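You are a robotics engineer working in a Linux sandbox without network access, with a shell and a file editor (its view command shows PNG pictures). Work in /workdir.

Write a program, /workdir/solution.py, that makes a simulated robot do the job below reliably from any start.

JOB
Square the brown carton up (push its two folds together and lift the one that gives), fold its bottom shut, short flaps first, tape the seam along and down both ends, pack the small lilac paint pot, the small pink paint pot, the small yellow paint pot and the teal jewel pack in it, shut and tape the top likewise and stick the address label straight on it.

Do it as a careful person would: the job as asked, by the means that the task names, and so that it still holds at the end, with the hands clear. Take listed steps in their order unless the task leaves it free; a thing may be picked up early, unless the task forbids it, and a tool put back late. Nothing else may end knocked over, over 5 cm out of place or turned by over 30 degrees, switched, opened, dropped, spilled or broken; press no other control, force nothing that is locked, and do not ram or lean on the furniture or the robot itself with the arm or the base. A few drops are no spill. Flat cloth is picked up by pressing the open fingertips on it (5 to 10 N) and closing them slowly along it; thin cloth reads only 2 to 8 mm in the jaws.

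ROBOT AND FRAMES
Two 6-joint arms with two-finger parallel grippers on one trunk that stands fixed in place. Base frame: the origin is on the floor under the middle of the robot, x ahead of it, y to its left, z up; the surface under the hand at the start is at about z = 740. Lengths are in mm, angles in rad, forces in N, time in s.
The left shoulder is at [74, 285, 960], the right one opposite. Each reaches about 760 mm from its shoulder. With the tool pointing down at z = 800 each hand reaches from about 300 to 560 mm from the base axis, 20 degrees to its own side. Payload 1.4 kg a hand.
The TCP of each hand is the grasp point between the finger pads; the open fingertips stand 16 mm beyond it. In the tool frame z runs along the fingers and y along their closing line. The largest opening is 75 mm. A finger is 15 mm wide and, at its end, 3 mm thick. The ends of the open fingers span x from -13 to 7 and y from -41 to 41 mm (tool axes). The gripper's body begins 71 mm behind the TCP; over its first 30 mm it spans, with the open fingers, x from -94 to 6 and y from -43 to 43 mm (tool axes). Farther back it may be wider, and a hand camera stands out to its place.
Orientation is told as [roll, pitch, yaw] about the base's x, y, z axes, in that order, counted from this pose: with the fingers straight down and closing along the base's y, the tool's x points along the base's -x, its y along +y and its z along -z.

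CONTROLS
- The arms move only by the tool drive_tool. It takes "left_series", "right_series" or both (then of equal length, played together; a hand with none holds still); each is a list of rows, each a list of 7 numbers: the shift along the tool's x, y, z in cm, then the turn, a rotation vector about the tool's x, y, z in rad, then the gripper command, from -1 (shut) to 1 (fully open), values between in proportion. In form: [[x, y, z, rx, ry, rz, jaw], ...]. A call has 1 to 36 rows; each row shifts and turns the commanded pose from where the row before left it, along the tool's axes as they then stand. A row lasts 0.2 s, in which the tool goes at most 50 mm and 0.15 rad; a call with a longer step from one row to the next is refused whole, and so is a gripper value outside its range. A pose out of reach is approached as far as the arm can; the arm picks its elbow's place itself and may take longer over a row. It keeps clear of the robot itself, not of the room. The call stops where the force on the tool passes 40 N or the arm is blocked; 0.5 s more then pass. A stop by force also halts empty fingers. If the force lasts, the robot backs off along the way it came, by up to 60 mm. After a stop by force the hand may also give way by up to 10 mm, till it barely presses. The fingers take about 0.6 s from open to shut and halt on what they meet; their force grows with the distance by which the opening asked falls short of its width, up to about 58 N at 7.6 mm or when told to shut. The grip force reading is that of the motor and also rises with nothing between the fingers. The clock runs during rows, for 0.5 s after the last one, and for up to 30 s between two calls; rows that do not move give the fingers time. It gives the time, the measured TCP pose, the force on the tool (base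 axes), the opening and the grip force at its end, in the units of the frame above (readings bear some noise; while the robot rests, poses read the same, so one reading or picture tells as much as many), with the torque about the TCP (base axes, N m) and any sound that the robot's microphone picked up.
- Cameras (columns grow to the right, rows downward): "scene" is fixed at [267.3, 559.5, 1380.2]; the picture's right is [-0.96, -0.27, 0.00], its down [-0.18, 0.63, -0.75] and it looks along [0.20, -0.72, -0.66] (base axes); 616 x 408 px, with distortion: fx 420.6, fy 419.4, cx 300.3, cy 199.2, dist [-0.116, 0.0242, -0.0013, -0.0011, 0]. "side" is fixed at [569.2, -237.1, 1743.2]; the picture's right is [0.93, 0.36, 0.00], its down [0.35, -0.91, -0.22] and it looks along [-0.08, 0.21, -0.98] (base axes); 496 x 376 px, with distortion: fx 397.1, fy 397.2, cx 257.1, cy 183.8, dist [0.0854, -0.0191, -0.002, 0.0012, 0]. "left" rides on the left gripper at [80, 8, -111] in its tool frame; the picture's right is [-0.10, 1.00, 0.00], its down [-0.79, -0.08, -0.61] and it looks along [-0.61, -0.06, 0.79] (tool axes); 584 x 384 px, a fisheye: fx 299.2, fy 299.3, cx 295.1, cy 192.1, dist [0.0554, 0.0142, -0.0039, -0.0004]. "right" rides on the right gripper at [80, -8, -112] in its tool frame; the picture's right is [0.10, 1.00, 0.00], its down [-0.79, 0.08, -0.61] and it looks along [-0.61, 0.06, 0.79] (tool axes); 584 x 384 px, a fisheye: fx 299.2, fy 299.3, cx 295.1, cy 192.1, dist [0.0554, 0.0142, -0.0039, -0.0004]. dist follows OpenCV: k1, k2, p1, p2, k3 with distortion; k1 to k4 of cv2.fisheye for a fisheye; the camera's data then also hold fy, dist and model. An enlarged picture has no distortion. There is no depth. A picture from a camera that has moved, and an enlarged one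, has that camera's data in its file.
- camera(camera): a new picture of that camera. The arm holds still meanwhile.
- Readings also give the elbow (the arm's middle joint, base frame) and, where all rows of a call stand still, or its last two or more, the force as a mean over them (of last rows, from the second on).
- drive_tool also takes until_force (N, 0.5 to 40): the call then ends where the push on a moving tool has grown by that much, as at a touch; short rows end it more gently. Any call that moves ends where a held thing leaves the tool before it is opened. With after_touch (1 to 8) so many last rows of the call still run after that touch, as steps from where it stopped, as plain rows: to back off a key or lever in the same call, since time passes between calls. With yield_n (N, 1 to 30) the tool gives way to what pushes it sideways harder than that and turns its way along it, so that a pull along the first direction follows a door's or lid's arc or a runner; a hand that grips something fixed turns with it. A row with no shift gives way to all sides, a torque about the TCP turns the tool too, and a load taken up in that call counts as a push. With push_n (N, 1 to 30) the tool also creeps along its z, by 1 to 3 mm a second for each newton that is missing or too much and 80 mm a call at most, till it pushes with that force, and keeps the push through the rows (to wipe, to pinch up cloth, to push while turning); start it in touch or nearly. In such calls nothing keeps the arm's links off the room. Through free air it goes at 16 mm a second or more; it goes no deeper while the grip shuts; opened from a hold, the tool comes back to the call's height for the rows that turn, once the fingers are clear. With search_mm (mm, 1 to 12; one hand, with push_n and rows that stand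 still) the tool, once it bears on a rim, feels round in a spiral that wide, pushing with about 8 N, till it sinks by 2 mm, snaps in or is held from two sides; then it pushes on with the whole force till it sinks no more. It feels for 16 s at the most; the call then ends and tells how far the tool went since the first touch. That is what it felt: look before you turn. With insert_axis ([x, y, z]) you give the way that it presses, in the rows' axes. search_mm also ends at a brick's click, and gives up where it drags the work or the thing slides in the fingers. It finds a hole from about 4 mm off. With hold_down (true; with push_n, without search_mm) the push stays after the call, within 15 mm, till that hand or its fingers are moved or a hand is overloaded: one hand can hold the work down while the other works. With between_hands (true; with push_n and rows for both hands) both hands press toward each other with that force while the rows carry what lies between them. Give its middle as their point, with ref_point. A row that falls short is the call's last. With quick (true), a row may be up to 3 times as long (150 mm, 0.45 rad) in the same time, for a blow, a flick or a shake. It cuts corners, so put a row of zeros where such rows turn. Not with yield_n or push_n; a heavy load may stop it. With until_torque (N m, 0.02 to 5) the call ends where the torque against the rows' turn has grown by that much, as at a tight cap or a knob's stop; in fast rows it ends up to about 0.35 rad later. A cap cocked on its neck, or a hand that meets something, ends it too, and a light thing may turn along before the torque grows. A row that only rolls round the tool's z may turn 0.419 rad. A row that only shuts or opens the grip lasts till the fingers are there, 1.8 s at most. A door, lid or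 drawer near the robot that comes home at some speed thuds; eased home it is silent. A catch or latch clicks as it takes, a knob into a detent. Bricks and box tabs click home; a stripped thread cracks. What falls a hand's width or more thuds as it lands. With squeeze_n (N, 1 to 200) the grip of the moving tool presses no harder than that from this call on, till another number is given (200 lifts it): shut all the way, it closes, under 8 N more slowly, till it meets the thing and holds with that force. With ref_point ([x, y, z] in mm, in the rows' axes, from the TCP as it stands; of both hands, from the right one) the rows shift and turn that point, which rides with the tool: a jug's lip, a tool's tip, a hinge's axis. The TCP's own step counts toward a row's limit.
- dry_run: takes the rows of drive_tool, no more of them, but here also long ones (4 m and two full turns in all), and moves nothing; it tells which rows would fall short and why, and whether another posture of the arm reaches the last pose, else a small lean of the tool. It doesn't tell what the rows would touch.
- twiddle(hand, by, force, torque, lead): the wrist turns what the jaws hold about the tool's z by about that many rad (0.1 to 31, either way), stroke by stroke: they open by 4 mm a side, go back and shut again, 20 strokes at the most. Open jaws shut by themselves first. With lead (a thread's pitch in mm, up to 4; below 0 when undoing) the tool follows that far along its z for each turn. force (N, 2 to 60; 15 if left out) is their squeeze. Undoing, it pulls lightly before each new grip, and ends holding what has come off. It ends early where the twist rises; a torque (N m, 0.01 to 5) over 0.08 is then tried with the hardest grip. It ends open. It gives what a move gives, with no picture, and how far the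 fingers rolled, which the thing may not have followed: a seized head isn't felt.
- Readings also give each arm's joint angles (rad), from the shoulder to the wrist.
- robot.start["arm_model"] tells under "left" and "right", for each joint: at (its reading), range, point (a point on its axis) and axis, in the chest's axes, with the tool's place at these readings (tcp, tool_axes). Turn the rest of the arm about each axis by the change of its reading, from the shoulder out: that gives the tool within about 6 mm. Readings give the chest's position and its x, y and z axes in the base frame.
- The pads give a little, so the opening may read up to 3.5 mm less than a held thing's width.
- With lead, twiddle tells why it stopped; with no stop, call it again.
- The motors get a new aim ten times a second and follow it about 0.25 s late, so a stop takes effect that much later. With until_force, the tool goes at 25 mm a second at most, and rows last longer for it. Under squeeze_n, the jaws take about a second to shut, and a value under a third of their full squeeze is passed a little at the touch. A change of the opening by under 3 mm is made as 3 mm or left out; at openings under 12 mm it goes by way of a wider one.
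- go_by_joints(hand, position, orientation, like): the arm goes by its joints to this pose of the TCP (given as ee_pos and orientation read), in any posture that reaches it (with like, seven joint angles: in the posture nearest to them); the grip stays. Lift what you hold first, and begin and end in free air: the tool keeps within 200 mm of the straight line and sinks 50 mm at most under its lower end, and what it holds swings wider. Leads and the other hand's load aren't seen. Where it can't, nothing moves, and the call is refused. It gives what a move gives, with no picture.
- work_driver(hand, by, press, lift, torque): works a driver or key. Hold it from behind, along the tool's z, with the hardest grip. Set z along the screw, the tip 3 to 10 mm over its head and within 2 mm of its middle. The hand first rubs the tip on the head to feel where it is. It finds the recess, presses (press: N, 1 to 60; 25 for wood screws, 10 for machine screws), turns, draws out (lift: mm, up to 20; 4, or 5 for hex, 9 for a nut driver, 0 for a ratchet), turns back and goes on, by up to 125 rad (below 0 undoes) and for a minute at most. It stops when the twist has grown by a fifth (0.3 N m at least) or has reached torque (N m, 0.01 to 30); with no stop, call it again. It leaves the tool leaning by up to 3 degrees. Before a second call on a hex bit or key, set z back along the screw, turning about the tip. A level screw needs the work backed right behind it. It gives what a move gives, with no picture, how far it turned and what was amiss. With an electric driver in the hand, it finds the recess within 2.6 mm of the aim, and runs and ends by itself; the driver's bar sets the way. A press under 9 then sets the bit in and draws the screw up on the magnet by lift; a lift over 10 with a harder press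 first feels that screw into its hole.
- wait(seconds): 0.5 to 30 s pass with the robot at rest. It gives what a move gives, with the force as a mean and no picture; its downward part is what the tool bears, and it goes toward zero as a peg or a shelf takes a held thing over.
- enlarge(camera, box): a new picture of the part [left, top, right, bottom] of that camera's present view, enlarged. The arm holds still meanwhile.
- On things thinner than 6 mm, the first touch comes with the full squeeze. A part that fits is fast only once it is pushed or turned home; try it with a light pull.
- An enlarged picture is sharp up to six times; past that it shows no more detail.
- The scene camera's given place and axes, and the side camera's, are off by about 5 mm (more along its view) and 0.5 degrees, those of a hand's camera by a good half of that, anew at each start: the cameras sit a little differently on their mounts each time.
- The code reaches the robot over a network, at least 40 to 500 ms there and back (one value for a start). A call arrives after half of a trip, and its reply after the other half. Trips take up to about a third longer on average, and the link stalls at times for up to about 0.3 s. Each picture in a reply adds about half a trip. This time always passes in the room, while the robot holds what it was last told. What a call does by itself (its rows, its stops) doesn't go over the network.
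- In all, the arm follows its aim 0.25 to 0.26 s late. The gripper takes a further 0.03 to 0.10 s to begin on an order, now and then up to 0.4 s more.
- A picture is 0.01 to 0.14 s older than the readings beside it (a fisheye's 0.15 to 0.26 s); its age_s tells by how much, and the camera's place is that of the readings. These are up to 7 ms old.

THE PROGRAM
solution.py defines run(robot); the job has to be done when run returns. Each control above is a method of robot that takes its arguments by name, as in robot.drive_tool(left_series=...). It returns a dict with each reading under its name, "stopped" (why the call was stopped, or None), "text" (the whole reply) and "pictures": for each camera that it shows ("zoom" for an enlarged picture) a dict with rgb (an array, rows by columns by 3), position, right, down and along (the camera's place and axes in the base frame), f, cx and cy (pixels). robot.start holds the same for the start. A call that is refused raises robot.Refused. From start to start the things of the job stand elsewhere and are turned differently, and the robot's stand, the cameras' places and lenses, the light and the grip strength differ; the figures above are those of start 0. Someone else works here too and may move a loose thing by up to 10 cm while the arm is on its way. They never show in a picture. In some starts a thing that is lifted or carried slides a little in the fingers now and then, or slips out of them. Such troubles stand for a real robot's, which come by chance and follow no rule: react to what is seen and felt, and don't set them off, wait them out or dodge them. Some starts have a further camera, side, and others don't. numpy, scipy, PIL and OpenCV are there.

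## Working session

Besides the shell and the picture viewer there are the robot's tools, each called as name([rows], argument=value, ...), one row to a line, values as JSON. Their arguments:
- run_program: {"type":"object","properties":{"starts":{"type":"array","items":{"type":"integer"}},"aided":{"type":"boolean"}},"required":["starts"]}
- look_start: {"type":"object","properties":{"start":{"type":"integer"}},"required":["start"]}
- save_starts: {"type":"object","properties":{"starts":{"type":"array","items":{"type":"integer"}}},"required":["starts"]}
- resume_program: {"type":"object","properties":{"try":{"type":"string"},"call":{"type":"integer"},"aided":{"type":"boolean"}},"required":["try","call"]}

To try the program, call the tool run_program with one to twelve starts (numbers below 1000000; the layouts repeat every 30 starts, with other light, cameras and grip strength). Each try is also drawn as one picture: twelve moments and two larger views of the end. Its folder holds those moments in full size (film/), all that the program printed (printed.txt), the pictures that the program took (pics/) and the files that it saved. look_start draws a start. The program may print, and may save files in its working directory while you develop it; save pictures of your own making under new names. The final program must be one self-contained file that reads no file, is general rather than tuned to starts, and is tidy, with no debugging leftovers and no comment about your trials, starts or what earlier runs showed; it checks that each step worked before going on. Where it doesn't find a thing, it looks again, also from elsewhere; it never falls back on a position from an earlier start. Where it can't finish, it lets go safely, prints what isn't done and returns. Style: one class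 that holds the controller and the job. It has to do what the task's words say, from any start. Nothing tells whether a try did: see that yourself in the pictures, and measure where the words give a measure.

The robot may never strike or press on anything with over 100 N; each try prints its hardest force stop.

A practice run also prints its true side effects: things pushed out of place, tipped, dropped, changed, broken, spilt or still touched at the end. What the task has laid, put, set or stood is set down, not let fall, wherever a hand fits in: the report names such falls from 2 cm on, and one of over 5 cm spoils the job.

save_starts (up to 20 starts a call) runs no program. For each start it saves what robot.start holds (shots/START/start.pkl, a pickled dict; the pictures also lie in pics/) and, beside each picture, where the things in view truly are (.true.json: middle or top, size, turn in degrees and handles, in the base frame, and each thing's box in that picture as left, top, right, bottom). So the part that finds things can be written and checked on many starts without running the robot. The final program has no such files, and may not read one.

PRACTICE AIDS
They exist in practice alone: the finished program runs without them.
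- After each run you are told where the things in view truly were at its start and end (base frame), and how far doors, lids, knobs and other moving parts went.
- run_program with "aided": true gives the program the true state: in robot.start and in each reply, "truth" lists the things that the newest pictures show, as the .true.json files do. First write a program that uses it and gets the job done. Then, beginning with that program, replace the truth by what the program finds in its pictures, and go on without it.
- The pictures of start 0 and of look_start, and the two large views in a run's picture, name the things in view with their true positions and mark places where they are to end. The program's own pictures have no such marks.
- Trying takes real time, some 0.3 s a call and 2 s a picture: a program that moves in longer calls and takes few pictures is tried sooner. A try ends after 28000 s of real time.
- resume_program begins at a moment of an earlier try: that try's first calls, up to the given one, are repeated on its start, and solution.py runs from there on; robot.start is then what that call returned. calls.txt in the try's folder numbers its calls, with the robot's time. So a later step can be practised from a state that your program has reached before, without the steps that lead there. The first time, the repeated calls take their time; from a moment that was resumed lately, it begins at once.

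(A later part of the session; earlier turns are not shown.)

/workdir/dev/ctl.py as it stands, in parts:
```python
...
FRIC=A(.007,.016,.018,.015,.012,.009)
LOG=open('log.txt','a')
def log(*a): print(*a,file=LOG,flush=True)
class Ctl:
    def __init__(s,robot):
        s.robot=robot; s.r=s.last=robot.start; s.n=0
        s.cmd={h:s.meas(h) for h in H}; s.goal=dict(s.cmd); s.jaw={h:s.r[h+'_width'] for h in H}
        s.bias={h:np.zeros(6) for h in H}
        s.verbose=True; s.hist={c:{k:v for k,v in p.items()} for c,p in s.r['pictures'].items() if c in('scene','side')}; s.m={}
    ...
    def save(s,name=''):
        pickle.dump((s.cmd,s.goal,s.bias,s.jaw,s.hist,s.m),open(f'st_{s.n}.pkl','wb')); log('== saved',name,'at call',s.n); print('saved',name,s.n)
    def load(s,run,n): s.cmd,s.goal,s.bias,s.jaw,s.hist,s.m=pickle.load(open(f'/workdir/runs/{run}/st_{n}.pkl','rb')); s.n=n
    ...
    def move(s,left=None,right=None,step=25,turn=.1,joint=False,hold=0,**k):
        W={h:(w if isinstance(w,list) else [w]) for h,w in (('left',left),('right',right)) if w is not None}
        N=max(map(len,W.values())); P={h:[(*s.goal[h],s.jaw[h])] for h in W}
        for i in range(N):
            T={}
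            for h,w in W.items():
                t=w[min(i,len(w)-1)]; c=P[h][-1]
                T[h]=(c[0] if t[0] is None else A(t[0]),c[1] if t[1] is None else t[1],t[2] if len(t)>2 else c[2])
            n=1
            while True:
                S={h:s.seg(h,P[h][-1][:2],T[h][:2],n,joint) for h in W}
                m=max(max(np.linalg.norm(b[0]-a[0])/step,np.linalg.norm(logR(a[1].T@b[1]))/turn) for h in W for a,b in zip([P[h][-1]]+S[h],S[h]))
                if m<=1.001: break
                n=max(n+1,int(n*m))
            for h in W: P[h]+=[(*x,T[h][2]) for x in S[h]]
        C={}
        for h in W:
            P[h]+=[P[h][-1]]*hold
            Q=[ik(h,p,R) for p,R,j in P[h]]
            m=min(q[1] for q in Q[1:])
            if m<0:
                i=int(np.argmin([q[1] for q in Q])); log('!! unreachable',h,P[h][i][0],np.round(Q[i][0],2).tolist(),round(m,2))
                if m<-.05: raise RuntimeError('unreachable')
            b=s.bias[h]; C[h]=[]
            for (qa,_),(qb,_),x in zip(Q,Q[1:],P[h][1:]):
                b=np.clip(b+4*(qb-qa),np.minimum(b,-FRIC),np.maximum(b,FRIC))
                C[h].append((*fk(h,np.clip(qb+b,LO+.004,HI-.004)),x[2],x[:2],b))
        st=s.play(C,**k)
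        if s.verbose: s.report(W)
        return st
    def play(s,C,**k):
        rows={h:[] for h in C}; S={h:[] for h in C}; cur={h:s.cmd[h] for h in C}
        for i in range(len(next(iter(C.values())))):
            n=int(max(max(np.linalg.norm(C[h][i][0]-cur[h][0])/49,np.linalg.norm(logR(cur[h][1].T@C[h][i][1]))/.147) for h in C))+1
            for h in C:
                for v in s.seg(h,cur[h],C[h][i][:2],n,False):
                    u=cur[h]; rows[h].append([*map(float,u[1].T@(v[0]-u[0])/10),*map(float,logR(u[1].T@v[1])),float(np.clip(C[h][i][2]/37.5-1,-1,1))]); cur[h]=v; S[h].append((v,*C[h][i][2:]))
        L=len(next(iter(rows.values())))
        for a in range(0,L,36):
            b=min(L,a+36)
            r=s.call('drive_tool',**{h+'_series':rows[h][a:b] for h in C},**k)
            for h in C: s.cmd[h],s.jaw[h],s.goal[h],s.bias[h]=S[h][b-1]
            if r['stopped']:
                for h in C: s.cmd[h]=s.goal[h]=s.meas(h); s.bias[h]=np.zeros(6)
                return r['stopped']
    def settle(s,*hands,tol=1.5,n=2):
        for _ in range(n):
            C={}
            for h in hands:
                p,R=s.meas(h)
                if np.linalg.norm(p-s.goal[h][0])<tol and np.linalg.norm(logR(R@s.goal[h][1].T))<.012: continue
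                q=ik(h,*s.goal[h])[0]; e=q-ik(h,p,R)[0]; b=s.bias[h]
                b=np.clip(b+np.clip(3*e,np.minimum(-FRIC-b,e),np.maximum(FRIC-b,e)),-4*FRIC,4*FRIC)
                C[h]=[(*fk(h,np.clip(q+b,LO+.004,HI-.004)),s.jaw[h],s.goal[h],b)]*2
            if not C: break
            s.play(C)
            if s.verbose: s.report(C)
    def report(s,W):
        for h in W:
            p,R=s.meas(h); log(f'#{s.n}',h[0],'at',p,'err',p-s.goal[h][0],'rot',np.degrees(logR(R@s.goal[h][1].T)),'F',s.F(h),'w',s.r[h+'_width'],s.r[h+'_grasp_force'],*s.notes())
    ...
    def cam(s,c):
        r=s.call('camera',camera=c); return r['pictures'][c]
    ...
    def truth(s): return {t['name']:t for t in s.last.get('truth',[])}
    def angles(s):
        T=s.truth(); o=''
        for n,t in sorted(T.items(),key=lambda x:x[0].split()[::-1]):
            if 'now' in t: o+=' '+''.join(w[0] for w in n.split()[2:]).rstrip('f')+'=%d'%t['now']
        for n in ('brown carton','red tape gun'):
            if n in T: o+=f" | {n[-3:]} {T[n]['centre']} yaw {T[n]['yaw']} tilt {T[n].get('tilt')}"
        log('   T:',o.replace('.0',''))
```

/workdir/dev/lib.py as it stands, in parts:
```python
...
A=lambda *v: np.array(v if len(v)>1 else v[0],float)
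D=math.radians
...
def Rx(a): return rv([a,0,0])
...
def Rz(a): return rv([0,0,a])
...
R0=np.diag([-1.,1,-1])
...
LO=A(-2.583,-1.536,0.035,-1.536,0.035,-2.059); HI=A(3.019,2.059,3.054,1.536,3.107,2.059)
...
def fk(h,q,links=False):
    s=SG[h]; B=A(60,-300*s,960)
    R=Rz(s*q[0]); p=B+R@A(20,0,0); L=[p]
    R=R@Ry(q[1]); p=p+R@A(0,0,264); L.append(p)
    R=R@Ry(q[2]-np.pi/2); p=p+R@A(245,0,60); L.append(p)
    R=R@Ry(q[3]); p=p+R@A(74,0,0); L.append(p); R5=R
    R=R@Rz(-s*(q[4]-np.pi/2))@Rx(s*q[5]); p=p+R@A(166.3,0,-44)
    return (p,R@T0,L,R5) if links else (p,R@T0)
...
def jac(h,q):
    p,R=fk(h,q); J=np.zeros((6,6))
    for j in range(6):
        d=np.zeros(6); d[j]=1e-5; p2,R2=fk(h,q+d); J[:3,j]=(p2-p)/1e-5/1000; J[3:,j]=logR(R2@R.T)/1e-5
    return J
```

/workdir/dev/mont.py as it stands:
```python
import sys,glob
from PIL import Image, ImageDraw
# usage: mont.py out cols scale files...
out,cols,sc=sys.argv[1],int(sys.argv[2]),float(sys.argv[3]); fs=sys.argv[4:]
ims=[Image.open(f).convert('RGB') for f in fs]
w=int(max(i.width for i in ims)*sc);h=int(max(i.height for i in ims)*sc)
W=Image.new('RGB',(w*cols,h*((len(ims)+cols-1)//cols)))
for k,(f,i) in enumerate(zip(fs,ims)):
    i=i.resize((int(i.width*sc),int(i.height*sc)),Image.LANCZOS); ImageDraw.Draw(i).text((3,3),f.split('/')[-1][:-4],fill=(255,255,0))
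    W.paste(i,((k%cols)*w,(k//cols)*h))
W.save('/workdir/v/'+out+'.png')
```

```bash
cd /workdir; cat $(ls -d runs/* | tail -1)/log.txt | cut -c1-150
```

```text
#3 l at [437.5 235.5 862.8] err [0.8 0.9 2.8] rot [ 0.4 -0.1  1. ] F [-5.1 -0.6 -0.1] w 0.0 38.8
#3 r at [ 440.  -183.   860.1] err [-2.2 -2.2  0.1] rot [-0.9  0.3  0.2] F [-7.3 -0.1 -0.1] w 0.0 44.6
#4 l at [454.1 225.7 781.7] err [-2.4 -1.2  1.7] rot [-0.2  0.4 -0.3] F [-6.6  1.3  0.5] w 0.0 39.3
#4 r at [ 436.9 -177.8  781.1] err [-5.5 -2.   1.1] rot [-0.3  1.1  0.1] F [ 0.4 -1.2  1.5] w 0.0 44.5
#5 l at [461.2 225.7 780.8] err [ 4.7 -1.2  0.8] rot [-0.2 -0.8  0.2] F [-5.1  0.9  1.2] w 0.0 39.6
#5 r at [ 443.  -174.8  778.5] err [ 0.6  1.  -1.5] rot [-0.  -0.5  0.2] F [-3.9 -0.5  2.3] w 0.0 44.6
#6 l at [460.3 226.5 780.4] err [ 3.8 -0.4  0.4] rot [-0.1 -0.7  0.1] F [ 0.7 -0.3  1.2] w 0.0 39.0
#6 r at [ 443.6 -175.4  780.3] err [1.2 0.4 0.3] rot [-0.1 -0.1 -0.3] F [-5.7 -0.5  0.6] w 0.0 45.1
#7 l at [452.1 227.4 777.9] err [-4.4  0.5 -2.1] rot [0.1 0.8 0.1] F [1.  0.  0.7] w 0.0 38.7
#8 l at [456.2 227.  772.2] err [-0.3  0.1  2.2] rot [ 0.  -0.2  0.1] F [0.5 0.1 2.5] w 0.0 39.1
#8 r at [ 445.2 -175.   772.8] err [2.8 0.8 2.8] rot [-0.  -0.4 -0.4] F [ 1.4 -0.1  2.2] w 0.0 44.6
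#9 l at [456.5 227.2 766.2] err [0.  0.3 2.2] rot [ 0.  -0.2  0.1] F [ 0.2 -0.5  1.5] w 0.0 39.1
#9 r at [ 443.1 -175.   765.8] err [0.7 0.8 1.8] rot [ 0.1 -0.2 -0.5] F [-0.7  0.1  3.3] w 0.0 43.8
#10 l at [456.7 226.8 760.3] err [ 0.2 -0.1  2.3] rot [ 0.  -0.3  0.1] F [ 1.3 -0.3  1.7] w 0.0 39.1
#10 r at [ 444.4 -173.7  762.6] err [2.  2.1 4.6] rot [ 0.6 -0.6 -0.4] F [0.2 1.2 3.3] w 0.0 44.5
#11 l at [457.5 227.1 756.1] err [1.  0.2 4.1] rot [-0.  -0.4  0.1] F [-0.6 -0.9  6.1] w 0.0 39.2
#11 r at [ 445.8 -171.5  756.5] err [3.4 4.3 4.5] rot [ 1.  -1.  -0.2] F [-0.3  1.5  4.9] w 0.0 44.8
#12 l at [457.4 227.1 755.8] err [0.9 0.2 9.8] rot [-0.  -0.4  0.1] F [ 0.1 -0.6  6.9] w 0.0 39.4
#12 r at [ 443.5 -170.5  751.2] err [1.1 5.3 5.2] rot [ 1.3 -0.4 -0.1] F [-0.7 -0.2  4.8] w 0.0 44.2
#13 l at [457.5 227.1 755.3] err [ 1.   0.2 15.3] rot [-0.  -0.4  0.1] F [-1.6  0.4 10.1] w 0.0 39.3
#13 r at [ 443.4 -170.3  750.8] err [ 1.   5.5 10.8] rot [ 1.6 -0.2 -0.3] F [-0.8 -0.8  7.6] w 0.0 44.3
#14 l at [457.5 227.2 754.9] err [ 1.   0.3 20.9] rot [-0.  -0.4  0.1] F [-1.7  1.3 11.3] w 0.0 38.8
#14 r at [ 442.9 -169.4  750.2] err [ 0.5  6.4 16.2] rot [ 2.4  0.  -0.5] F [-2.6 -2.   9.3] w 0.0 44.5
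#15 l at [457.6 227.2 754.6] err [ 1.1  0.3 26.6] rot [-0.  -0.4  0.1] F [-3.1  0.5 14.1] w 0.0 39.4
#15 r at [ 442.9 -169.4  749.2] err [ 0.5  6.4 21.2] rot [ 3.3  0.4 -0.8] F [-4.2 -2.2 12.5] w 0.0 44.6
#16 l at [457.6 226.8 754.2] err [ 1.1 -0.1 32.2] rot [-0.3 -0.3  0.2] F [-4.4  1.2 17.8] w 0.0 39.4
#16 r at [ 443.  -169.4  748.7] err [ 0.6  6.4 26.7] rot [ 4.   0.8 -1.1] F [-5.5 -4.5 14.4] w 0.0 44.1
#17 l at [457.6 226.5 753.9] err [ 1.1 -0.4 37.9] rot [-0.4 -0.1  0.2] F [-4.9  1.5 19.6] w 0.0 39.2
#17 r at [ 443.  -169.5  748.3] err [ 0.6  6.3 32.3] rot [ 4.3  1.2 -1.3] F [-5.1 -4.9 16.9] w 0.0 44.9
#18 l at [457.6 226.1 756.9] err [ 1.1 -0.8  6.9] rot [-0.5 -0.1  0.2] F [-2.3  0.1  1.7] w 0.0 39.8
#18 r at [ 442.5 -169.3  751.9] err [0.1 6.5 1.9] rot [ 3.   0.7 -0.9] F [ 3.8 -0.8 -0.4] w 0.0 44.2
   T:  bb=0 lb=0 rb=0 bt=0 ft=0 lt=0 bw=178 lw=2 | ton [452, 99, 742] yaw -92 tilt 0 | gun [473, 321, 769] yaw 7 tilt 0
== saved  at call 19
#20 l at [457.2 214.  757. ] err [1.3 3.1 7. ] rot [ 0.7 -0.3 -0.1] F [-5.4  0.3  1.4] w 0.0 39.2
#20 r at [ 444.  -161.2  752.5] err [ 1.  -1.4  2.5] rot [ 0.6 -0.  -0.1] F [-4.6 -1.2  1.1] w 0.0 44.4
   T:  fb=0 lb=0 rb=0 bt=0 ft=0 lt=0 bw=178 lw=2 | ton [452, 102, 742] yaw -92 tilt 0 | gun [473, 321, 769] yaw 7 tilt 0
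#21 r at [ 438.9 -159.3  758.9] err [-4.3 -5.9 -8.8] rot [-0.9  1.4 -0.2] F [ 0.8 -2.4 -3.6] w 0.0 44.2
   T:  fb=0 lb=0 rb=0 bt=0 ft=0 lt=0 bw=178 lw=2 | ton [451, 103, 743] yaw -93 tilt 1 | gun [473, 321, 769] yaw 7 tilt 0
#22 r at [ 440.1 -158.4  774.1] err [-3.2 -8.7 -8.9] rot [-1.4  0.9 -0.5] F [-1.  -3.6 -3.3] w 0.0 44.6
   T:  fb=0 lb=0 rb=0 bt=0 ft=0 lt=0 bw=178 lw=2 | ton [451, 104, 748] yaw -93 tilt 3 | gun [473, 321, 769] yaw 7 tilt 0
#23 r at [ 440.2 -154.9  793.9] err [ -3.4 -14.1 -10. ] rot [-2.7  1.2 -0.6] F [ 0.2 -4.4 -2.6] w 0.0 45.0
   T:  fb=0 lb=0 rb=0 bt=0 ft=0 lt=0 bw=178 lw=2 | ton [452, 105, 754] yaw -93 tilt 6 | gun [473, 321, 769] yaw 7 tilt 0
#24 r at [ 440.  -149.2  811.3] err [ -4.1 -21.5 -11.8] rot [-4.   1.5 -0.8] F [-0.8 -5.2 -3.3] w 0.0 44.5
   T:  fb=0 lb=0 rb=0 bt=0 ft=0 lt=0 bw=178 lw=2 | ton [452, 109, 759] yaw -93 tilt 9 | gun [473, 321, 769] yaw 7 tilt 0
#25 r at [ 441.4 -134.8  834.3] err [ -3.6 -33.5 -13.4] rot [-6.4  1.8 -1. ] F [-0.7 -8.2 -1.9] w 0.0 44.4
   T:  fb=0 lb=0 rb=0 bt=0 ft=0 lt=0 bw=178 lw=2 | ton [453, 118, 765] yaw -93 tilt 12 | gun [473, 321, 769] yaw 7 tilt 0
#26 r at [ 443.5 -112.6  854.4] err [ -2.7 -44.3 -11.2] rot [-8.   1.6 -1.3] F [ -5.4 -11.6   0.8] w 0.0 44.6
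   T:  fb=0 lb=0 rb=0 bt=0 ft=0 lt=0 bw=178 lw=2 | ton [455, 135, 771] yaw -93 tilt 16 | gun [473, 321, 769] yaw 7 tilt 0
#27 r at [446.9 -90.2 869.9] err [ -0.6 -59.2  -5.7] rot [-10.3   1.3  -1.8] F [ -7.6 -16.6   2.7] w 0.0 44.3
   T:  fb=0 lb=0 rb=0 bt=0 ft=0 lt=0 bw=178 lw=2 | ton [458, 153, 776] yaw -93 tilt 18 | gun [473, 321, 769] yaw 7 tilt 0
#28 r at [447.6 -76.8 871. ] err [ -0.8 -71.9  -6.5] rot [-12.5   1.9  -2. ] F [ -8.6 -17.7   2.8] w 0.0 44.0
   T:  fb=0 lb=0 rb=0 bt=0 ft=0 lt=0 bw=178 lw=2 | ton [459, 165, 776] yaw -93 tilt 18 | gun [473, 322, 769] yaw 8 tilt 0
== saved  at call 29
#30 r at [ 443.2 -181.5  904. ] err [ 1.  -0.7 -6. ] rot [-0.8  1.1 -1. ] F [ 6.6 -0.7  0.8] w 0.0 44.7
   T:  bb=0 fb=0 lb=0 rb=0 bt=0 ft=0 lt=0 bw=178 lw=2 | gun [473, 322, 769] yaw 8 tilt 0
   T:  bb=0 fb=0 lb=0 rb=0 bt=0 ft=0 lt=0 bw=178 lw=2 | gun [473, 322, 769] yaw 8 tilt 0
```

```bash
cd /workdir; python3 - <<'E'
import re
t=open('dev/ctl.py').read()
t=t.replace("LOG=open","KP=A(80,80,80,10,10,10)\nLOG=open")
t=t.replace("s.bias={h:np.zeros(6) for h in H}","s.bias={h:np.zeros(6) for h in H}; s.push={h:np.zeros(6) for h in H}")
t=t.replace("s.bias,s.jaw,s.hist,s.m","s.bias,s.jaw,s.hist,s.m,s.push").replace("s.hist,s.m,s.push=pickle.load(open(f'/workdir/runs/{run}/st_{n}.pkl','rb'))","s.hist,s.m,s.push=(*pickle.load(open(f'/workdir/runs/{run}/st_{n}.pkl','rb')),s.push)[:7]")
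t=t.replace("P={h:[(*s.goal[h],s.jaw[h])] for h in W}","P={h:[(*s.goal[h],s.jaw[h],s.push[h])] for h in W}")
t=t.replace("t[2] if len(t)>2 else c[2])","t[2] if len(t)>2 and t[2] is not None else c[2],np.r_[t[3],0,0,0][:6] if len(t)>3 else c[3])")
t=t.replace("            n=1\n","            n=max(1,*(int(np.ceil(np.linalg.norm((T[h][3]-P[h][-1][3])[:3])/3)) for h in W))\n")
t=t.replace("for h in W: P[h]+=[(*x,T[h][2]) for x in S[h]]","for h in W: f=P[h][-1][3]; P[h]+=[(*x,T[h][2],f+(T[h][3]-f)*(j+1)/n) for j,x in enumerate(S[h])]")
t=t.replace("for p,R,j in P[h]]","for p,R,*_ in P[h]]")
t=t.replace("C[h].append((*fk(h,np.clip(qb+b,LO+.004,HI-.004)),x[2],x[:2],b))","C[h].append((*s.aim(h,qb,b,x[3]),x[2],x[:2],b,x[3]))")
t=t.replace("s.goal[h],s.bias[h]=S[h][b-1]","s.goal[h],s.bias[h],s.push[h]=S[h][b-1]").replace("s.bias[h]=np.zeros(6)\n                return","s.bias[h]=np.zeros(6); s.push[h]=np.zeros(6)\n                return")
t=t.replace("C[h]=[(*fk(h,np.clip(q+b,LO+.004,HI-.004)),s.jaw[h],s.goal[h],b)]*2","C[h]=[(*s.aim(h,q,b,s.push[h]),s.jaw[h],s.goal[h],b,s.push[h])]*2")
t=t.replace("    def play(","    def aim(s,h,q,b,f): return fk(h,np.clip(q+b+(jac(h,q).T@f/KP if np.any(f) else 0),LO+.004,HI-.004))\n    def play(")
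open('dev/ctl.py','w').write(t)
E
cat > solution.py <<'E'
import sys; sys.path.insert(0,'/workdir/dev')
from ctl import *
def run(robot):
    s=Ctl(robot); s.load('009_start0',19); Y=Rz(D(-2)); o=A(452,99,740)
    P=lambda x,y,z: o+Y@A(x,y,z)
    RL=Y@Rx(D(-10))@R0; RR=Y@Rx(D(25))@R0
    s.move(left=(P(0,112,14),RL),right=(P(0,-259,10),RR),step=5); s.angles()
    for f in range(5,40,3):
        s.move(left=(None,None,0,Y@A(0,-f,-2)),right=(None,None,0,Y@A(0,f,-2))); s.angles()
        t=s.truth()
        if max(t.get('brown carton left wall',{}).get('now',0),180-t.get('brown carton back wall',{}).get('now',180))>10: break
    s.cam('scene'); s.cam('right'); s.cam('left'); s.save()
E
```

```text
(no output)
```

resume_program(try="009_start0", call=19, aided=true)

```text
start 0: the program ran to its end; ended at 34 s after 16 calls; force stops 0; side effects: class carton right is still touched; class carton left is still touched; picture: runs/010_start0/film.png
truly, at the start (base frame, mm): brown carton middle [452.0, 99.0, 742.0], turned -92.0 degrees; small lilac paint pot middle [462.0, -262.0, 759.0], turned 104.0 degrees; brown carton inside top [407.0, 101.0, 818.0], turned -92.0 degrees; small pink paint pot middle [363.0, -410.0, 759.0], turned 37.0 degrees; small yellow paint pot middle [531.0, -185.0, 759.0], turned -12.0 degrees; teal jewel pack middle [364.0, -325.0, 753.0], turned -93.0 degrees; address label middle [574.0, -289.0, 815.0], turned -91.0 degrees; brown carton back bottom flap middle [358.0, -47.0, 751.0], turned to 0.0 degrees (shut 90.0, open 0.0); brown carton front bottom flap middle [363.0, 102.0, 742.0], turned to 0.0 degrees (shut 90.0, open 0.0); brown carton right bottom flap middle [361.0, -83.0, 744.0], turned to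 -0.0 degrees (shut 90.0, open 0.0); brown carton left bottom flap middle [368.0, 137.0, 748.0], turned to 0.0 degrees (shut 90.0, open 0.0); brown carton back wall middle [447.0, -50.0, 751.0], turned to 178.0 degrees (shut 90.0, open 0.0); brown carton left wall middle [453.0, 135.0, 748.0], turned to 2.0 degrees (shut 90.0, open 0.0); brown carton back top flap middle [536.0, -53.0, 751.0], turned to 0.0 degrees (shut 90.0, open 0.0); brown carton front top flap middle [541.0, 96.0, 742.0], turned to 0.0 degrees (shut 90.0, open 0.0); brown carton left top flap middle [538.0, 132.0, 748.0], turned to 0.0 degrees (shut 90.0, open 0.0)
truly, at the end (base frame, mm): brown carton middle [454.0, 102.0, 742.0], turned -92.0 degrees; small lilac paint pot middle [462.0, -262.0, 759.0], turned 104.0 degrees; brown carton inside top [410.0, 104.0, 819.0], turned -92.0 degrees; small pink paint pot middle [363.0, -410.0, 759.0], turned 37.0 degrees; small yellow paint pot middle [531.0, -185.0, 759.0], turned -12.0 degrees; teal jewel pack middle [364.0, -325.0, 753.0], turned -93.0 degrees; address label middle [574.0, -289.0, 815.0], turned -91.0 degrees; brown carton left wall middle [456.0, 137.0, 749.0], turned to 2.0 degrees (shut 90.0, open 0.0); brown carton right wall middle [446.0, -83.0, 744.0], turned to 2.0 degrees (shut 90.0, open 0.0); brown carton left top flap middle [541.0, 134.0, 749.0], turned to 0.0 degrees (shut 90.0, open 0.0); brown carton left bottom flap middle [371.0, 141.0, 749.0], turned to 0.0 degrees (shut 90.0, open 0.0); red tape gun middle [473.0, 321.0, 769.0], turned 7.0 degrees; brown carton back wall middle [448.0, -47.0, 751.0], turned to 178.0 degrees (shut 90.0, open 0.0); brown carton right bottom flap middle [362.0, -79.0, 744.0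], turned to -0.0 degrees (shut 90.0, open 0.0); brown carton front top flap middle [543.0, 99.0, 742.0], turned to 0.0 degrees (shut 90.0, open 0.0); brown carton front bottom flap middle [366.0, 106.0, 742.0], turned to 0.0 degrees (shut 90.0, open 0.0)
truly, parts that move: brown carton back bottom flap turns from 90 (shut) to 0 (open) degrees: 0 at the start, 0 to 0 on the way, 0 at the end; brown carton front bottom flap turns from 90 (shut) to 0 (open) degrees: 0 at the start, 0 to 0 on the way, 0 at the end; brown carton right bottom flap turns from 90 (shut) to 0 (open) degrees: -0 at the start, -0 to -0 on the way, -0 at the end; brown carton left bottom flap turns from 90 (shut) to 0 (open) degrees: 0 at the start, 0 to 0 on the way, 0 at the end; brown carton back wall turns from 90 (shut) to 0 (open) degrees: 178 at the start, 178 to 178 on the way, 178 at the end; brown carton left wall turns from 90 (shut) to 0 (open) degrees: 2 at the start, 2 to 2 on the way, 2 at the end; brown carton back top flap turns from 90 (shut) to 0 (open) degrees: 0 at the start, 0 to 0 on the way, 0 at the end; brown carton front top flap turns from 90 (shut) to 0 (open) degrees: 0 at the start, 0 to 0 on the way, 0 at the end
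saved  35
```

```bash
cd /workdir; cat $(ls -d runs/* | tail -1)/log.txt | cut -c1-150; ls -d runs/* | tail -1;  cat $(ls -d runs/* | tail -1)/calls.txt | tail -3
```

```text
#20 l at [457.3 214.3 758.4] err [1.4 3.4 4.4] rot [ 0.8 -0.2 -0.1] F [-4.6  1.7 -1.1] w 0.0 39.5
#20 r at [ 443.9 -161.1  752.2] err [ 0.9 -1.3  2.2] rot [ 0.5 -0.  -0.2] F [-4.3 -1.7  1.6] w 0.0 44.6
   T:  fb=0 lb=0 rb=0 bt=0 ft=0 lt=0 bw=178 lw=2 | ton [453, 102, 742] yaw -92 tilt 0 | gun [473, 321, 769] yaw 7 tilt 0
#21 l at [457.1 212.3 758.5] err [1.2 1.4 4.5] rot [ 0.6 -0.1 -0.1] F [-4.2  6.3 -0.5] w 0.0 38.4
#21 r at [ 444.3 -159.9  752.4] err [ 1.3 -0.1  2.4] rot [ 0.5 -0.  -0.3] F [-3.6 -6.   2.4] w 0.0 44.5
   T:  fb=0 lb=0 rb=0 bt=0 ft=0 lt=0 bw=178 lw=2 | ton [453, 102, 742] yaw -92 tilt 0 | gun [473, 321, 769] yaw 7 tilt 0
#22 l at [457.2 211.5 758.8] err [1.3 0.6 4.8] rot [ 0.5 -0.2  0.1] F [-1.4  7.7  0.5] w 0.0 38.7
#22 r at [ 444.2 -158.7  752.6] err [1.2 1.1 2.6] rot [ 0.5 -0.  -0.3] F [ -4.9 -10.2   3.2] w 0.0 44.4
   T:  fb=0 lb=0 rb=0 bt=0 ft=0 lt=0 bw=178 lw=2 | ton [453, 102, 742] yaw -92 tilt 0 | gun [473, 321, 769] yaw 7 tilt 0
#23 l at [457.2 210.4 758.9] err [ 1.3 -0.5  4.9] rot [ 0.4 -0.2  0.1] F [-1.  11.8 -0.5] w 0.0 39.0
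#23 r at [ 444.4 -158.   752.8] err [1.4 1.8 2.8] rot [ 0.7 -0.  -0.2] F [ -5.1 -12.8   3.2] w 0.0 44.4
   T:  fb=0 lb=0 rb=0 bt=0 ft=0 lt=0 bw=178 lw=2 | ton [453, 102, 742] yaw -92 tilt 0 | gun [473, 321, 769] yaw 7 tilt 0
#24 l at [457.2 209.5 758.9] err [ 1.3 -1.4  4.9] rot [ 0.3 -0.1  0.1] F [-0.9 14.4 -0.2] w 0.0 39.0
#24 r at [ 444.6 -157.3  752.9] err [1.6 2.5 2.9] rot [ 0.8 -0.1 -0.2] F [ -5.3 -16.    3.7] w 0.0 44.3
   T:  fb=0 lb=0 rb=0 bt=0 ft=0 lt=0 bw=178 lw=2 | ton [453, 102, 742] yaw -92 tilt 0 | gun [473, 321, 769] yaw 7 tilt 0
#25 l at [457.2 208.3 759. ] err [ 1.3 -2.6  5. ] rot [ 0.2 -0.2  0.3] F [ 0.8 16.7  0.8] w 0.0 39.0
#25 r at [ 444.6 -156.2  753.2] err [1.6 3.6 3.2] rot [ 0.9 -0.1 -0.2] F [ -6.8 -18.5   3. ] w 0.0 44.5
   T:  fb=0 lb=0 rb=0 bt=0 ft=0 lt=0 bw=178 lw=2 | ton [453, 102, 742] yaw -92 tilt 0 | gun [473, 321, 769] yaw 7 tilt 0
#26 l at [457.1 207.3 759. ] err [ 1.2 -3.6  5. ] rot [ 0.1 -0.2  0.4] F [-3.2 20.7  0. ] w 0.0 38.5
#26 r at [ 444.6 -155.5  753.2] err [1.6 4.3 3.2] rot [ 1.  -0.2 -0.1] F [ -6.5 -20.9   2.4] w 0.0 44.5
   T:  fb=0 lb=0 rb=0 bt=0 ft=0 lt=0 bw=178 lw=2 | ton [454, 102, 742] yaw -92 tilt 0 | gun [473, 321, 769] yaw 7 tilt 0
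#27 l at [457.3 206.3 759.2] err [ 1.4 -4.6  5.2] rot [-0.1 -0.2  0.4] F [-0.1 22.1  0.5] w 0.0 38.9
#27 r at [ 444.7 -154.5  753.7] err [1.7 5.3 3.7] rot [ 1.1 -0.1 -0.1] F [ -6.1 -24.6   2.4] w 0.0 44.2
   T:  fb=0 lb=0 rb=0 bt=0 ft=0 lt=0 bw=178 lw=2 | ton [454, 102, 742] yaw -92 tilt 0 | gun [473, 321, 769] yaw 7 tilt 0
#28 l at [457.2 205.5 759.5] err [ 1.3 -5.4  5.5] rot [-0.2 -0.2  0.3] F [-0.9 24.6  0. ] w 0.0 38.6
#28 r at [ 444.9 -153.5  753.6] err [1.9 6.3 3.6] rot [ 1.2 -0.2 -0.1] F [ -3.7 -26.6   3. ] w 0.0 44.0
   T:  fb=0 lb=0 rb=0 bt=0 ft=0 lt=0 bw=178 lw=2 | ton [454, 102, 742] yaw -92 tilt 0 | gun [473, 321, 769] yaw 7 tilt 0
#29 l at [457.  204.7 759.6] err [ 1.1 -6.2  5.6] rot [-0.3 -0.2  0.3] F [-2.  27.8 -0.4] w 0.0 38.2
#29 r at [ 445.2 -152.6  753.9] err [2.2 7.2 3.9] rot [ 1.3 -0.2 -0.1] F [ -4.2 -28.8   4.2] w 0.0 44.4
   T:  fb=0 lb=0 rb=0 bt=0 ft=0 lt=0 bw=178 lw=2 | ton [454, 102, 742] yaw -92 tilt 0 | gun [473, 321, 769] yaw 7 tilt 0
#30 l at [457.2 203.4 759.8] err [ 1.3 -7.5  5.8] rot [-0.5 -0.2  0.2] F [-1.9 30.6 -0.6] w 0.0 38.9
#30 r at [ 445.2 -151.7  754.2] err [2.2 8.1 4.2] rot [ 1.5 -0.3 -0.1] F [ -5.7 -31.1   1.7] w 0.0 44.6
   T:  fb=0 lb=0 rb=0 bt=0 ft=0 lt=0 bw=178 lw=2 | ton [454, 102, 742] yaw -92 tilt 0 | gun [473, 321, 769] yaw 7 tilt 0
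#31 l at [459.  210.8 758.5] err [0. 0. 0.] rot [0. 0. 0.] F [ 1.8  3.5 -0.7] w 0.0 38.8 stopped in row 1 (left hand): the arm was blocked (hand on so
#31 r at [ 444.2 -158.8  753.1] err [0. 0. 0.] rot [0. 0. 0.] F [-0.1 -3.7  1.2] w 0.0 44.2 stopped in row 1 (left hand): the arm was blocked (hand on
   T:  fb=0 lb=0 rb=0 bt=0 ft=0 lt=0 bw=178 lw=2 | ton [454, 102, 742] yaw -92 tilt 0 | gun [473, 321, 769] yaw 7 tilt 0
#32 l at [459.1 211.3 758.4] err [0. 0. 0.] rot [0. 0. 0.] F [ 1.   2.3 -0.8] w 0.0 39.1 stopped in row 13 (left hand): the arm was blocked (hand on s
#32 r at [ 444.2 -159.3  753. ] err [0. 0. 0.] rot [0. 0. 0.] F [ 0.2 -4.1  1.4] w 0.0 43.9 stopped in row 13 (left hand): the arm was blocked (hand o
   T:  fb=0 lb=0 rb=0 bt=0 ft=0 lt=0 bw=178 lw=2 | ton [454, 102, 742] yaw -92 tilt 0 | gun [473, 321, 769] yaw 7 tilt 0
== saved  at call 35
runs/010_start0
33 34.2 s camera
34 34.4 s camera
35 34.4 s camera
```

```bash
cd /workdir; cat > solution.py <<'E'
import sys; sys.path.insert(0,'/workdir/dev')
from ctl import *
def run(robot):
    s=Ctl(robot); s.load('009_start0',19); Y=Rz(D(-2)); o=A(452,99,740); s.verbose=False
    P=lambda x,y,z: o+Y@A(x,y,z)
    RL=Y@Rx(D(-10))@R0; RR=Y@Rx(D(25))@R0
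    s.move(left=(P(0,112,14),RL),right=(P(0,-259,10),RR),step=5)
    s.move(left=(None,None,0,Y@A(0,-10,-2)),right=(None,None,0,Y@A(0,10,-1)))
    s.move(right=(P(0,-259,35),None),step=5); s.report(['right']);s.angles()
    for f in range(13,33,2):
        s.move(left=(None,None,0,Y@A(0,-f,-2-f*.07)),right=(None,None,0,Y@A(0,f,f*.07))); s.report(['right']); s.angles()
        t=s.truth()
        if max(t.get('brown carton left wall',{}).get('now',0),180-t.get('brown carton back wall',{}).get('now',180))>10: break
    s.cam('scene'); s.cam('right'); s.cam('left'); s.save()
E
cat > dev/last.sh <<'E'
d=$(ls -d /workdir/runs/* | tail -1); echo $d; cut -c1-${2:-170} $d/log.txt | tail -${1:-40}
E
```

```text
(no output)
```

resume_program(try="009_start0", call=19, aided=true)

```text
start 0: the program ran to its end; ended at 32 s after 16 calls; force stops 0; side effects: class carton right is still touched; class carton left is still touched; picture: runs/011_start0/film.png
truly, at the start (base frame, mm): brown carton middle [452.0, 99.0, 742.0], turned -92.0 degrees; small lilac paint pot middle [462.0, -262.0, 759.0], turned 104.0 degrees; brown carton inside top [407.0, 101.0, 818.0], turned -92.0 degrees; small pink paint pot middle [363.0, -410.0, 759.0], turned 37.0 degrees; small yellow paint pot middle [531.0, -185.0, 759.0], turned -12.0 degrees; teal jewel pack middle [364.0, -325.0, 753.0], turned -93.0 degrees; address label middle [574.0, -289.0, 815.0], turned -91.0 degrees; brown carton back bottom flap middle [358.0, -47.0, 751.0], turned to 0.0 degrees (shut 90.0, open 0.0); brown carton front bottom flap middle [363.0, 102.0, 742.0], turned to 0.0 degrees (shut 90.0, open 0.0); brown carton right bottom flap middle [361.0, -83.0, 744.0], turned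 to -0.0 degrees (shut 90.0, open 0.0); brown carton left bottom flap middle [368.0, 137.0, 748.0], turned to 0.0 degrees (shut 90.0, open 0.0); brown carton back wall middle [447.0, -50.0, 751.0], turned to 178.0 degrees (shut 90.0, open 0.0); brown carton left wall middle [453.0, 135.0, 748.0], turned to 2.0 degrees (shut 90.0, open 0.0); brown carton back top flap middle [536.0, -53.0, 751.0], turned to 0.0 degrees (shut 90.0, open 0.0); brown carton front top flap middle [541.0, 96.0, 742.0], turned to 0.0 degrees (shut 90.0, open 0.0); brown carton left top flap middle [538.0, 132.0, 748.0], turned to 0.0 degrees (shut 90.0, open 0.0)
truly, at the end (base frame, mm): brown carton middle [454.0, 103.0, 749.0], turned -93.0 degrees; small lilac paint pot middle [462.0, -262.0, 759.0], turned 104.0 degrees; brown carton inside top [409.0, 110.0, 826.0], turned -93.0 degrees; small pink paint pot middle [363.0, -410.0, 759.0], turned 37.0 degrees; small yellow paint pot middle [531.0, -185.0, 759.0], turned -12.0 degrees; teal jewel pack middle [364.0, -325.0, 753.0], turned -93.0 degrees; address label middle [574.0, -289.0, 815.0], turned -91.0 degrees; brown carton left wall middle [456.0, 138.0, 753.0], turned to 2.0 degrees (shut 90.0, open 0.0); brown carton right wall middle [443.0, -82.0, 764.0], turned to 2.0 degrees (shut 90.0, open 0.0); brown carton left top flap middle [540.0, 134.0, 753.0], turned to 0.0 degrees (shut 90.0, open 0.0); brown carton left bottom flap middle [371.0, 143.0, 753.0], turned to 0.0 degrees (shut 90.0, open 0.0); red tape gun middle [473.0, 321.0, 769.0], turned 7.0 degrees; brown carton back wall middle [445.0, -46.0, 768.0], turned to 178.0 degrees (shut 90.0, open 0.0); brown carton right bottom flap middle [359.0, -77.0, 764.0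], turned to -0.0 degrees (shut 90.0, open 0.0); brown carton front top flap middle [542.0, 98.0, 749.0], turned to 0.0 degrees (shut 90.0, open 0.0); brown carton front bottom flap middle [365.0, 108.0, 749.0], turned to 0.1 degrees (shut 90.0, open 0.0)
truly, parts that move: brown carton back bottom flap turns from 90 (shut) to 0 (open) degrees: 0 at the start, 0 to 0 on the way, 0 at the end; brown carton front bottom flap turns from 90 (shut) to 0 (open) degrees: 0 at the start, 0 to 0.1 on the way, 0.1 at the end; brown carton right bottom flap turns from 90 (shut) to 0 (open) degrees: -0 at the start, -0 to -0 on the way, -0 at the end; brown carton left bottom flap turns from 90 (shut) to 0 (open) degrees: 0 at the start, 0 to 0 on the way, 0 at the end; brown carton back wall turns from 90 (shut) to 0 (open) degrees: 178 at the start, 178 to 178 on the way, 178 at the end; brown carton left wall turns from 90 (shut) to 0 (open) degrees: 2 at the start, 2 to 2 on the way, 2 at the end; brown carton back top flap turns from 90 (shut) to 0 (open) degrees: 0 at the start, 0 to 0 on the way, 0 at the end; brown carton front top flap turns from 90 (shut) to 0 (open) degrees: 0 at the start, 0 to 0 on the way, 0 at the end
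saved  35
```

```bash
cd /workdir; sh dev/last.sh; python3 dev/mont.py a 3 1 $(ls $(ls -d runs/* | tail -1)/pics/*.png | tail -3)
```

```text
/workdir/runs/011_start0
#22 r at [ 439.4 -158.   767.7] err [-3.6  1.8 -7.3] rot [ 0.4  1.  -0.1] F [ -1.2 -10.6  -3. ] w 0.0 44.2
   T:  fb=0 lb=0 rb=0 ft=0 lt=0 bw=178 lw=2 rw=2 | ton [453, 102, 746] yaw -93 tilt 2 | gun [473, 321, 769] yaw 7 tilt 0
#23 r at [ 440.  -157.   772.6] err [-3.   2.8 -2.4] rot [ 0.5  1.1 -0. ] F [ -0.6 -13.6  -2.5] w 0.0 44.2
   T:  fb=0 lb=0 rb=0 ft=0 lt=0 bw=178 lw=2 rw=2 | ton [453, 102, 747] yaw -93 tilt 3 | gun [473, 321, 769] yaw 7 tilt 0
#24 r at [ 440.  -156.2  773.5] err [-3.   3.6 -1.5] rot [ 0.6  1.  -0. ] F [ -0.3 -15.2  -2.2] w 0.0 44.7
   T:  fb=0 lb=0 rb=0 ft=0 lt=0 bw=178 lw=2 rw=2 | ton [453, 102, 747] yaw -93 tilt 3 | gun [473, 321, 769] yaw 7 tilt 0
#25 r at [ 440.5 -155.7  774.2] err [-2.5  4.1 -0.8] rot [ 0.8  0.9 -0. ] F [ -3.  -16.8  -1.3] w 0.0 44.5
   T:  fb=0 lb=0 rb=0 ft=0 lt=0 bw=178 lw=2 rw=2 | ton [453, 102, 748] yaw -93 tilt 3 | gun [473, 321, 769] yaw 7 tilt 0
#26 r at [ 440.5 -155.   775. ] err [-2.5  4.8  0. ] rot [ 0.8  0.9 -0. ] F [ -2.2 -18.   -1.9] w 0.0 44.5
   T:  fb=0 lb=0 rb=0 ft=0 lt=0 bw=178 lw=2 rw=2 | ton [453, 103, 748] yaw -93 tilt 3 | gun [473, 321, 769] yaw 7 tilt 0
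#27 r at [ 440.8 -154.2  775.5] err [-2.2  5.6  0.5] rot [0.9 0.9 0.1] F [ -0.4 -20.2  -2.4] w 0.0 44.5
   T:  fb=0 lb=0 rb=0 ft=0 lt=0 bw=178 lw=2 rw=2 | ton [453, 103, 748] yaw -93 tilt 3 | gun [473, 321, 769] yaw 7 tilt 0
#28 r at [ 440.9 -153.6  776. ] err [-2.1  6.2  1. ] rot [1.  0.9 0.1] F [ -3.1 -22.4  -1.2] w 0.0 44.5
   T:  fb=0 lb=0 rb=0 ft=0 lt=0 bw=178 lw=2 rw=2 | ton [453, 103, 748] yaw -93 tilt 3 | gun [473, 321, 769] yaw 7 tilt 0
#29 r at [ 441.1 -152.9  776.6] err [-1.9  6.9  1.6] rot [1.  0.9 0.1] F [ -0.5 -23.2  -1.8] w 0.0 44.4
   T:  fb=0 lb=0 rb=0 ft=0 lt=0 bw=178 lw=2 rw=2 | ton [453, 103, 748] yaw -93 tilt 3 | gun [473, 321, 769] yaw 7 tilt 0
#30 r at [ 441.4 -152.2  778.1] err [-1.6  7.6  3.1] rot [1.2 0.8 0.1] F [ -1.7 -25.6  -2.6] w 0.0 43.6
   T:  fb=0 lb=0 rb=0 ft=0 lt=0 bw=178 lw=2 rw=2 | ton [453, 103, 749] yaw -93 tilt 4 | gun [473, 321, 769] yaw 7 tilt 0
#31 r at [ 441.5 -151.5  778.8] err [-1.5  8.3  3.8] rot [1.2 0.6 0.1] F [ -0.2 -26.9  -0.8] w 0.0 43.8
   T:  fb=0 lb=0 rb=0 ft=0 lt=0 bw=178 lw=2 rw=2 | ton [454, 103, 749] yaw -93 tilt 4 | gun [473, 321, 769] yaw 7 tilt 0
#32 r at [ 441.7 -150.9  779.7] err [-1.3  8.9  4.7] rot [1.3 0.6 0.1] F [ -0.5 -29.6  -2.1] w 0.0 43.8
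   T:  fb=0 lb=0 rb=0 ft=0 lt=0 bw=178 lw=2 rw=2 | ton [454, 103, 749] yaw -93 tilt 4 | gun [473, 321, 769] yaw 7 tilt 0
== saved  at call 35
```

View /workdir/v/a.png

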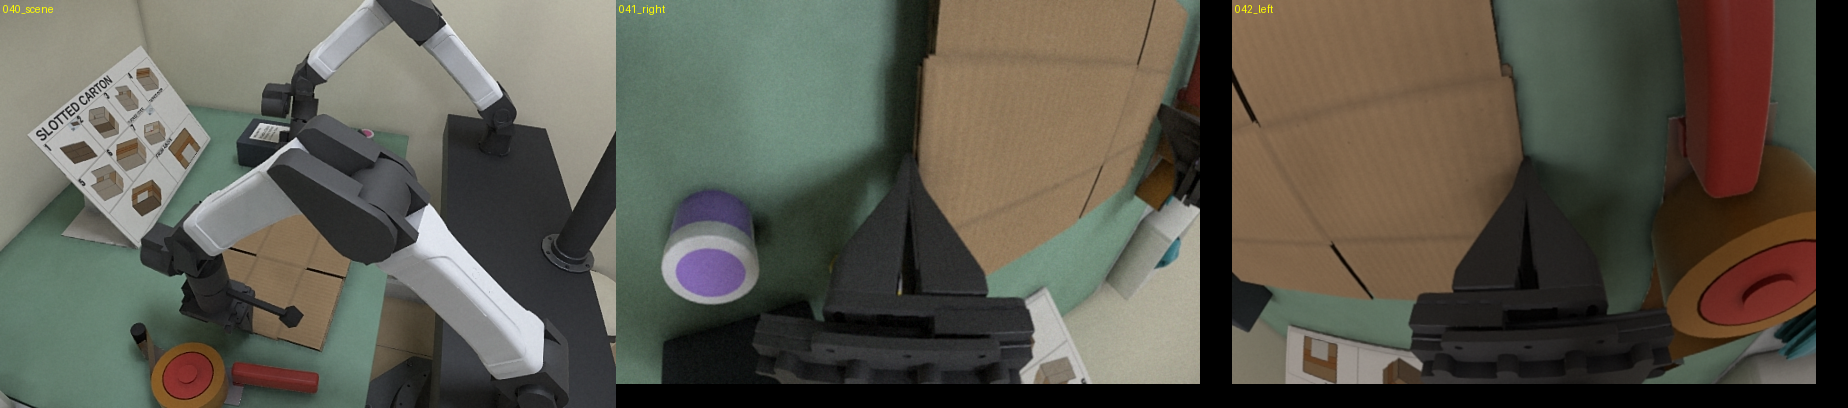

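```bash
cd /workdir; cat > solution.py <<'E'
import sys; sys.path.insert(0,'/workdir/dev')
from ctl import *
def run(robot):
    s=Ctl(robot); s.load('009_start0',19); Y=Rz(D(-2)); o=A(452,99,740); s.verbose=False
    P=lambda x,y,z: o+Y@A(x,y,z)
    RL=Y@Rx(D(-12))@Rz(D(90))@R0; RR=Y@Rx(D(8))@R0
    s.move(left=(P(0,128,100),None),right=(P(0,-275,60),RR))
    s.move(left=(P(0,135,100),RL,50)); s.move(left=(P(0,135,30),RL),right=(P(0,-275,30),RR)); s.settle(*H)
    s.move(left=(P(0,135,12),RL),right=(P(0,-275,11),RR),step=5); s.report(H)
    s.move(left=(P(0,120,13),RL),right=(P(0,-261,12),RR),step=5); s.report(H)
    s.move(left=(None,None,None,Y@A(0,-6,-2)),right=(None,None,0,Y@A(0,6,-1))); s.report(H)
    s.cam('left'); s.cam('right'); s.save()
    s.move(right=(P(0,-261,30),None),step=5); s.report(['right']);s.angles()
    for f in range(8,33,3):
        s.move(left=(None,None,None,Y@A(0,-f,-2-f*.07)),right=(None,None,0,Y@A(0,f,f*.07))); s.report(['right']); s.angles()
        t=s.truth()
        if max(t.get('brown carton left wall',{}).get('now',0),180-t.get('brown carton back wall',{}).get('now',180))>10: break
    s.cam('scene'); s.cam('right'); s.cam('left'); s.save()
E
```

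```text
(no output)
```

resume_program(try="009_start0", call=19, aided=true)

```text
start 0: the program ran to its end; ended at 42 s after 23 calls; force stops 0; side effects: class carton left is still touched; class carton right is still touched; picture: runs/012_start0/film.png
truly, at the start (base frame, mm): brown carton middle [452.0, 99.0, 742.0], turned -92.0 degrees; small lilac paint pot middle [462.0, -262.0, 759.0], turned 104.0 degrees; brown carton inside top [407.0, 101.0, 818.0], turned -92.0 degrees; small pink paint pot middle [363.0, -410.0, 759.0], turned 37.0 degrees; small yellow paint pot middle [531.0, -185.0, 759.0], turned -12.0 degrees; teal jewel pack middle [364.0, -325.0, 753.0], turned -93.0 degrees; address label middle [574.0, -289.0, 815.0], turned -91.0 degrees; brown carton back bottom flap middle [358.0, -47.0, 751.0], turned to 0.0 degrees (shut 90.0, open 0.0); brown carton front bottom flap middle [363.0, 102.0, 742.0], turned to 0.0 degrees (shut 90.0, open 0.0); brown carton right bottom flap middle [361.0, -83.0, 744.0], turned to -0.0 degrees (shut 90.0, open 0.0); brown carton left bottom flap middle [368.0, 137.0, 748.0], turned to 0.0 degrees (shut 90.0, open 0.0); brown carton back wall middle [447.0, -50.0, 751.0], turned to 178.0 degrees (shut 90.0, open 0.0); brown carton left wall middle [453.0, 135.0, 748.0], turned to 2.0 degrees (shut 90.0, open 0.0); brown carton back top flap middle [536.0, -53.0, 751.0], turned to 0.0 degrees (shut 90.0, open 0.0); brown carton front top flap middle [541.0, 96.0, 742.0], turned to 0.0 degrees (shut 90.0, open 0.0); brown carton left top flap middle [538.0, 132.0, 748.0], turned to 0.0 degrees (shut 90.0, open 0.0)
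truly, at the end (base frame, mm): small lilac paint pot middle [462.0, -262.0, 759.0], turned 104.0 degrees; brown carton inside top [408.0, 104.0, 823.0], turned -91.0 degrees; small pink paint pot middle [363.0, -410.0, 759.0], turned 37.0 degrees; small yellow paint pot middle [531.0, -185.0, 759.0], turned -12.0 degrees; teal jewel pack middle [364.0, -325.0, 753.0], turned -93.0 degrees; address label middle [574.0, -289.0, 815.0], turned -91.0 degrees; brown carton right wall middle [450.0, -85.0, 757.0], turned to 2.0 degrees (shut 90.0, open 0.0); brown carton left wall middle [453.0, 135.0, 751.0], turned to 2.0 degrees (shut 90.0, open 0.0); brown carton left top flap middle [538.0, 134.0, 751.0], turned to 0.0 degrees (shut 90.0, open 0.0); brown carton back wall middle [450.0, -50.0, 762.0], turned to 178.0 degrees (shut 90.0, open 0.0); brown carton right bottom flap middle [365.0, -84.0, 757.0], turned to -0.0 degrees (shut 90.0, open 0.0); red tape gun middle [475.0, 321.0, 769.0], turned 8.0 degrees; brown carton left bottom flap middle [368.0, 136.0, 751.0], turned to 0.0 degrees (shut 90.0, open 0.0); brown carton front top flap middle [541.0, 98.0, 747.0], turned to 0.0 degrees (shut 90.0, open 0.0); brown carton back bottom flap middle [362.0, -48.0, 762.0], turned to 0.0 degrees (shut 90.0, open 0.0); brown carton back top flap middle [539.0, -51.0, 762.0], turned to 0.0 degrees (shut 90.0, open 0.0)
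truly, parts that move: brown carton back bottom flap turns from 90 (shut) to 0 (open) degrees: 0 at the start, 0 to 0 on the way, 0 at the end; brown carton front bottom flap turns from 90 (shut) to 0 (open) degrees: 0 at the start, 0 to 0 on the way, 0 at the end; brown carton right bottom flap turns from 90 (shut) to 0 (open) degrees: -0 at the start, -0 to -0 on the way, -0 at the end; brown carton left bottom flap turns from 90 (shut) to 0 (open) degrees: 0 at the start, 0 to 0 on the way, 0 at the end; brown carton back wall turns from 90 (shut) to 0 (open) degrees: 178 at the start, 178 to 178 on the way, 178 at the end; brown carton left wall turns from 90 (shut) to 0 (open) degrees: 2 at the start, 2 to 2 on the way, 2 at the end; brown carton back top flap turns from 90 (shut) to 0 (open) degrees: 0 at the start, 0 to 0 on the way, 0 at the end; brown carton front top flap turns from 90 (shut) to 0 (open) degrees: 0 at the start, 0 to 0 on the way, 0 at the end
saved  29
saved  42
```

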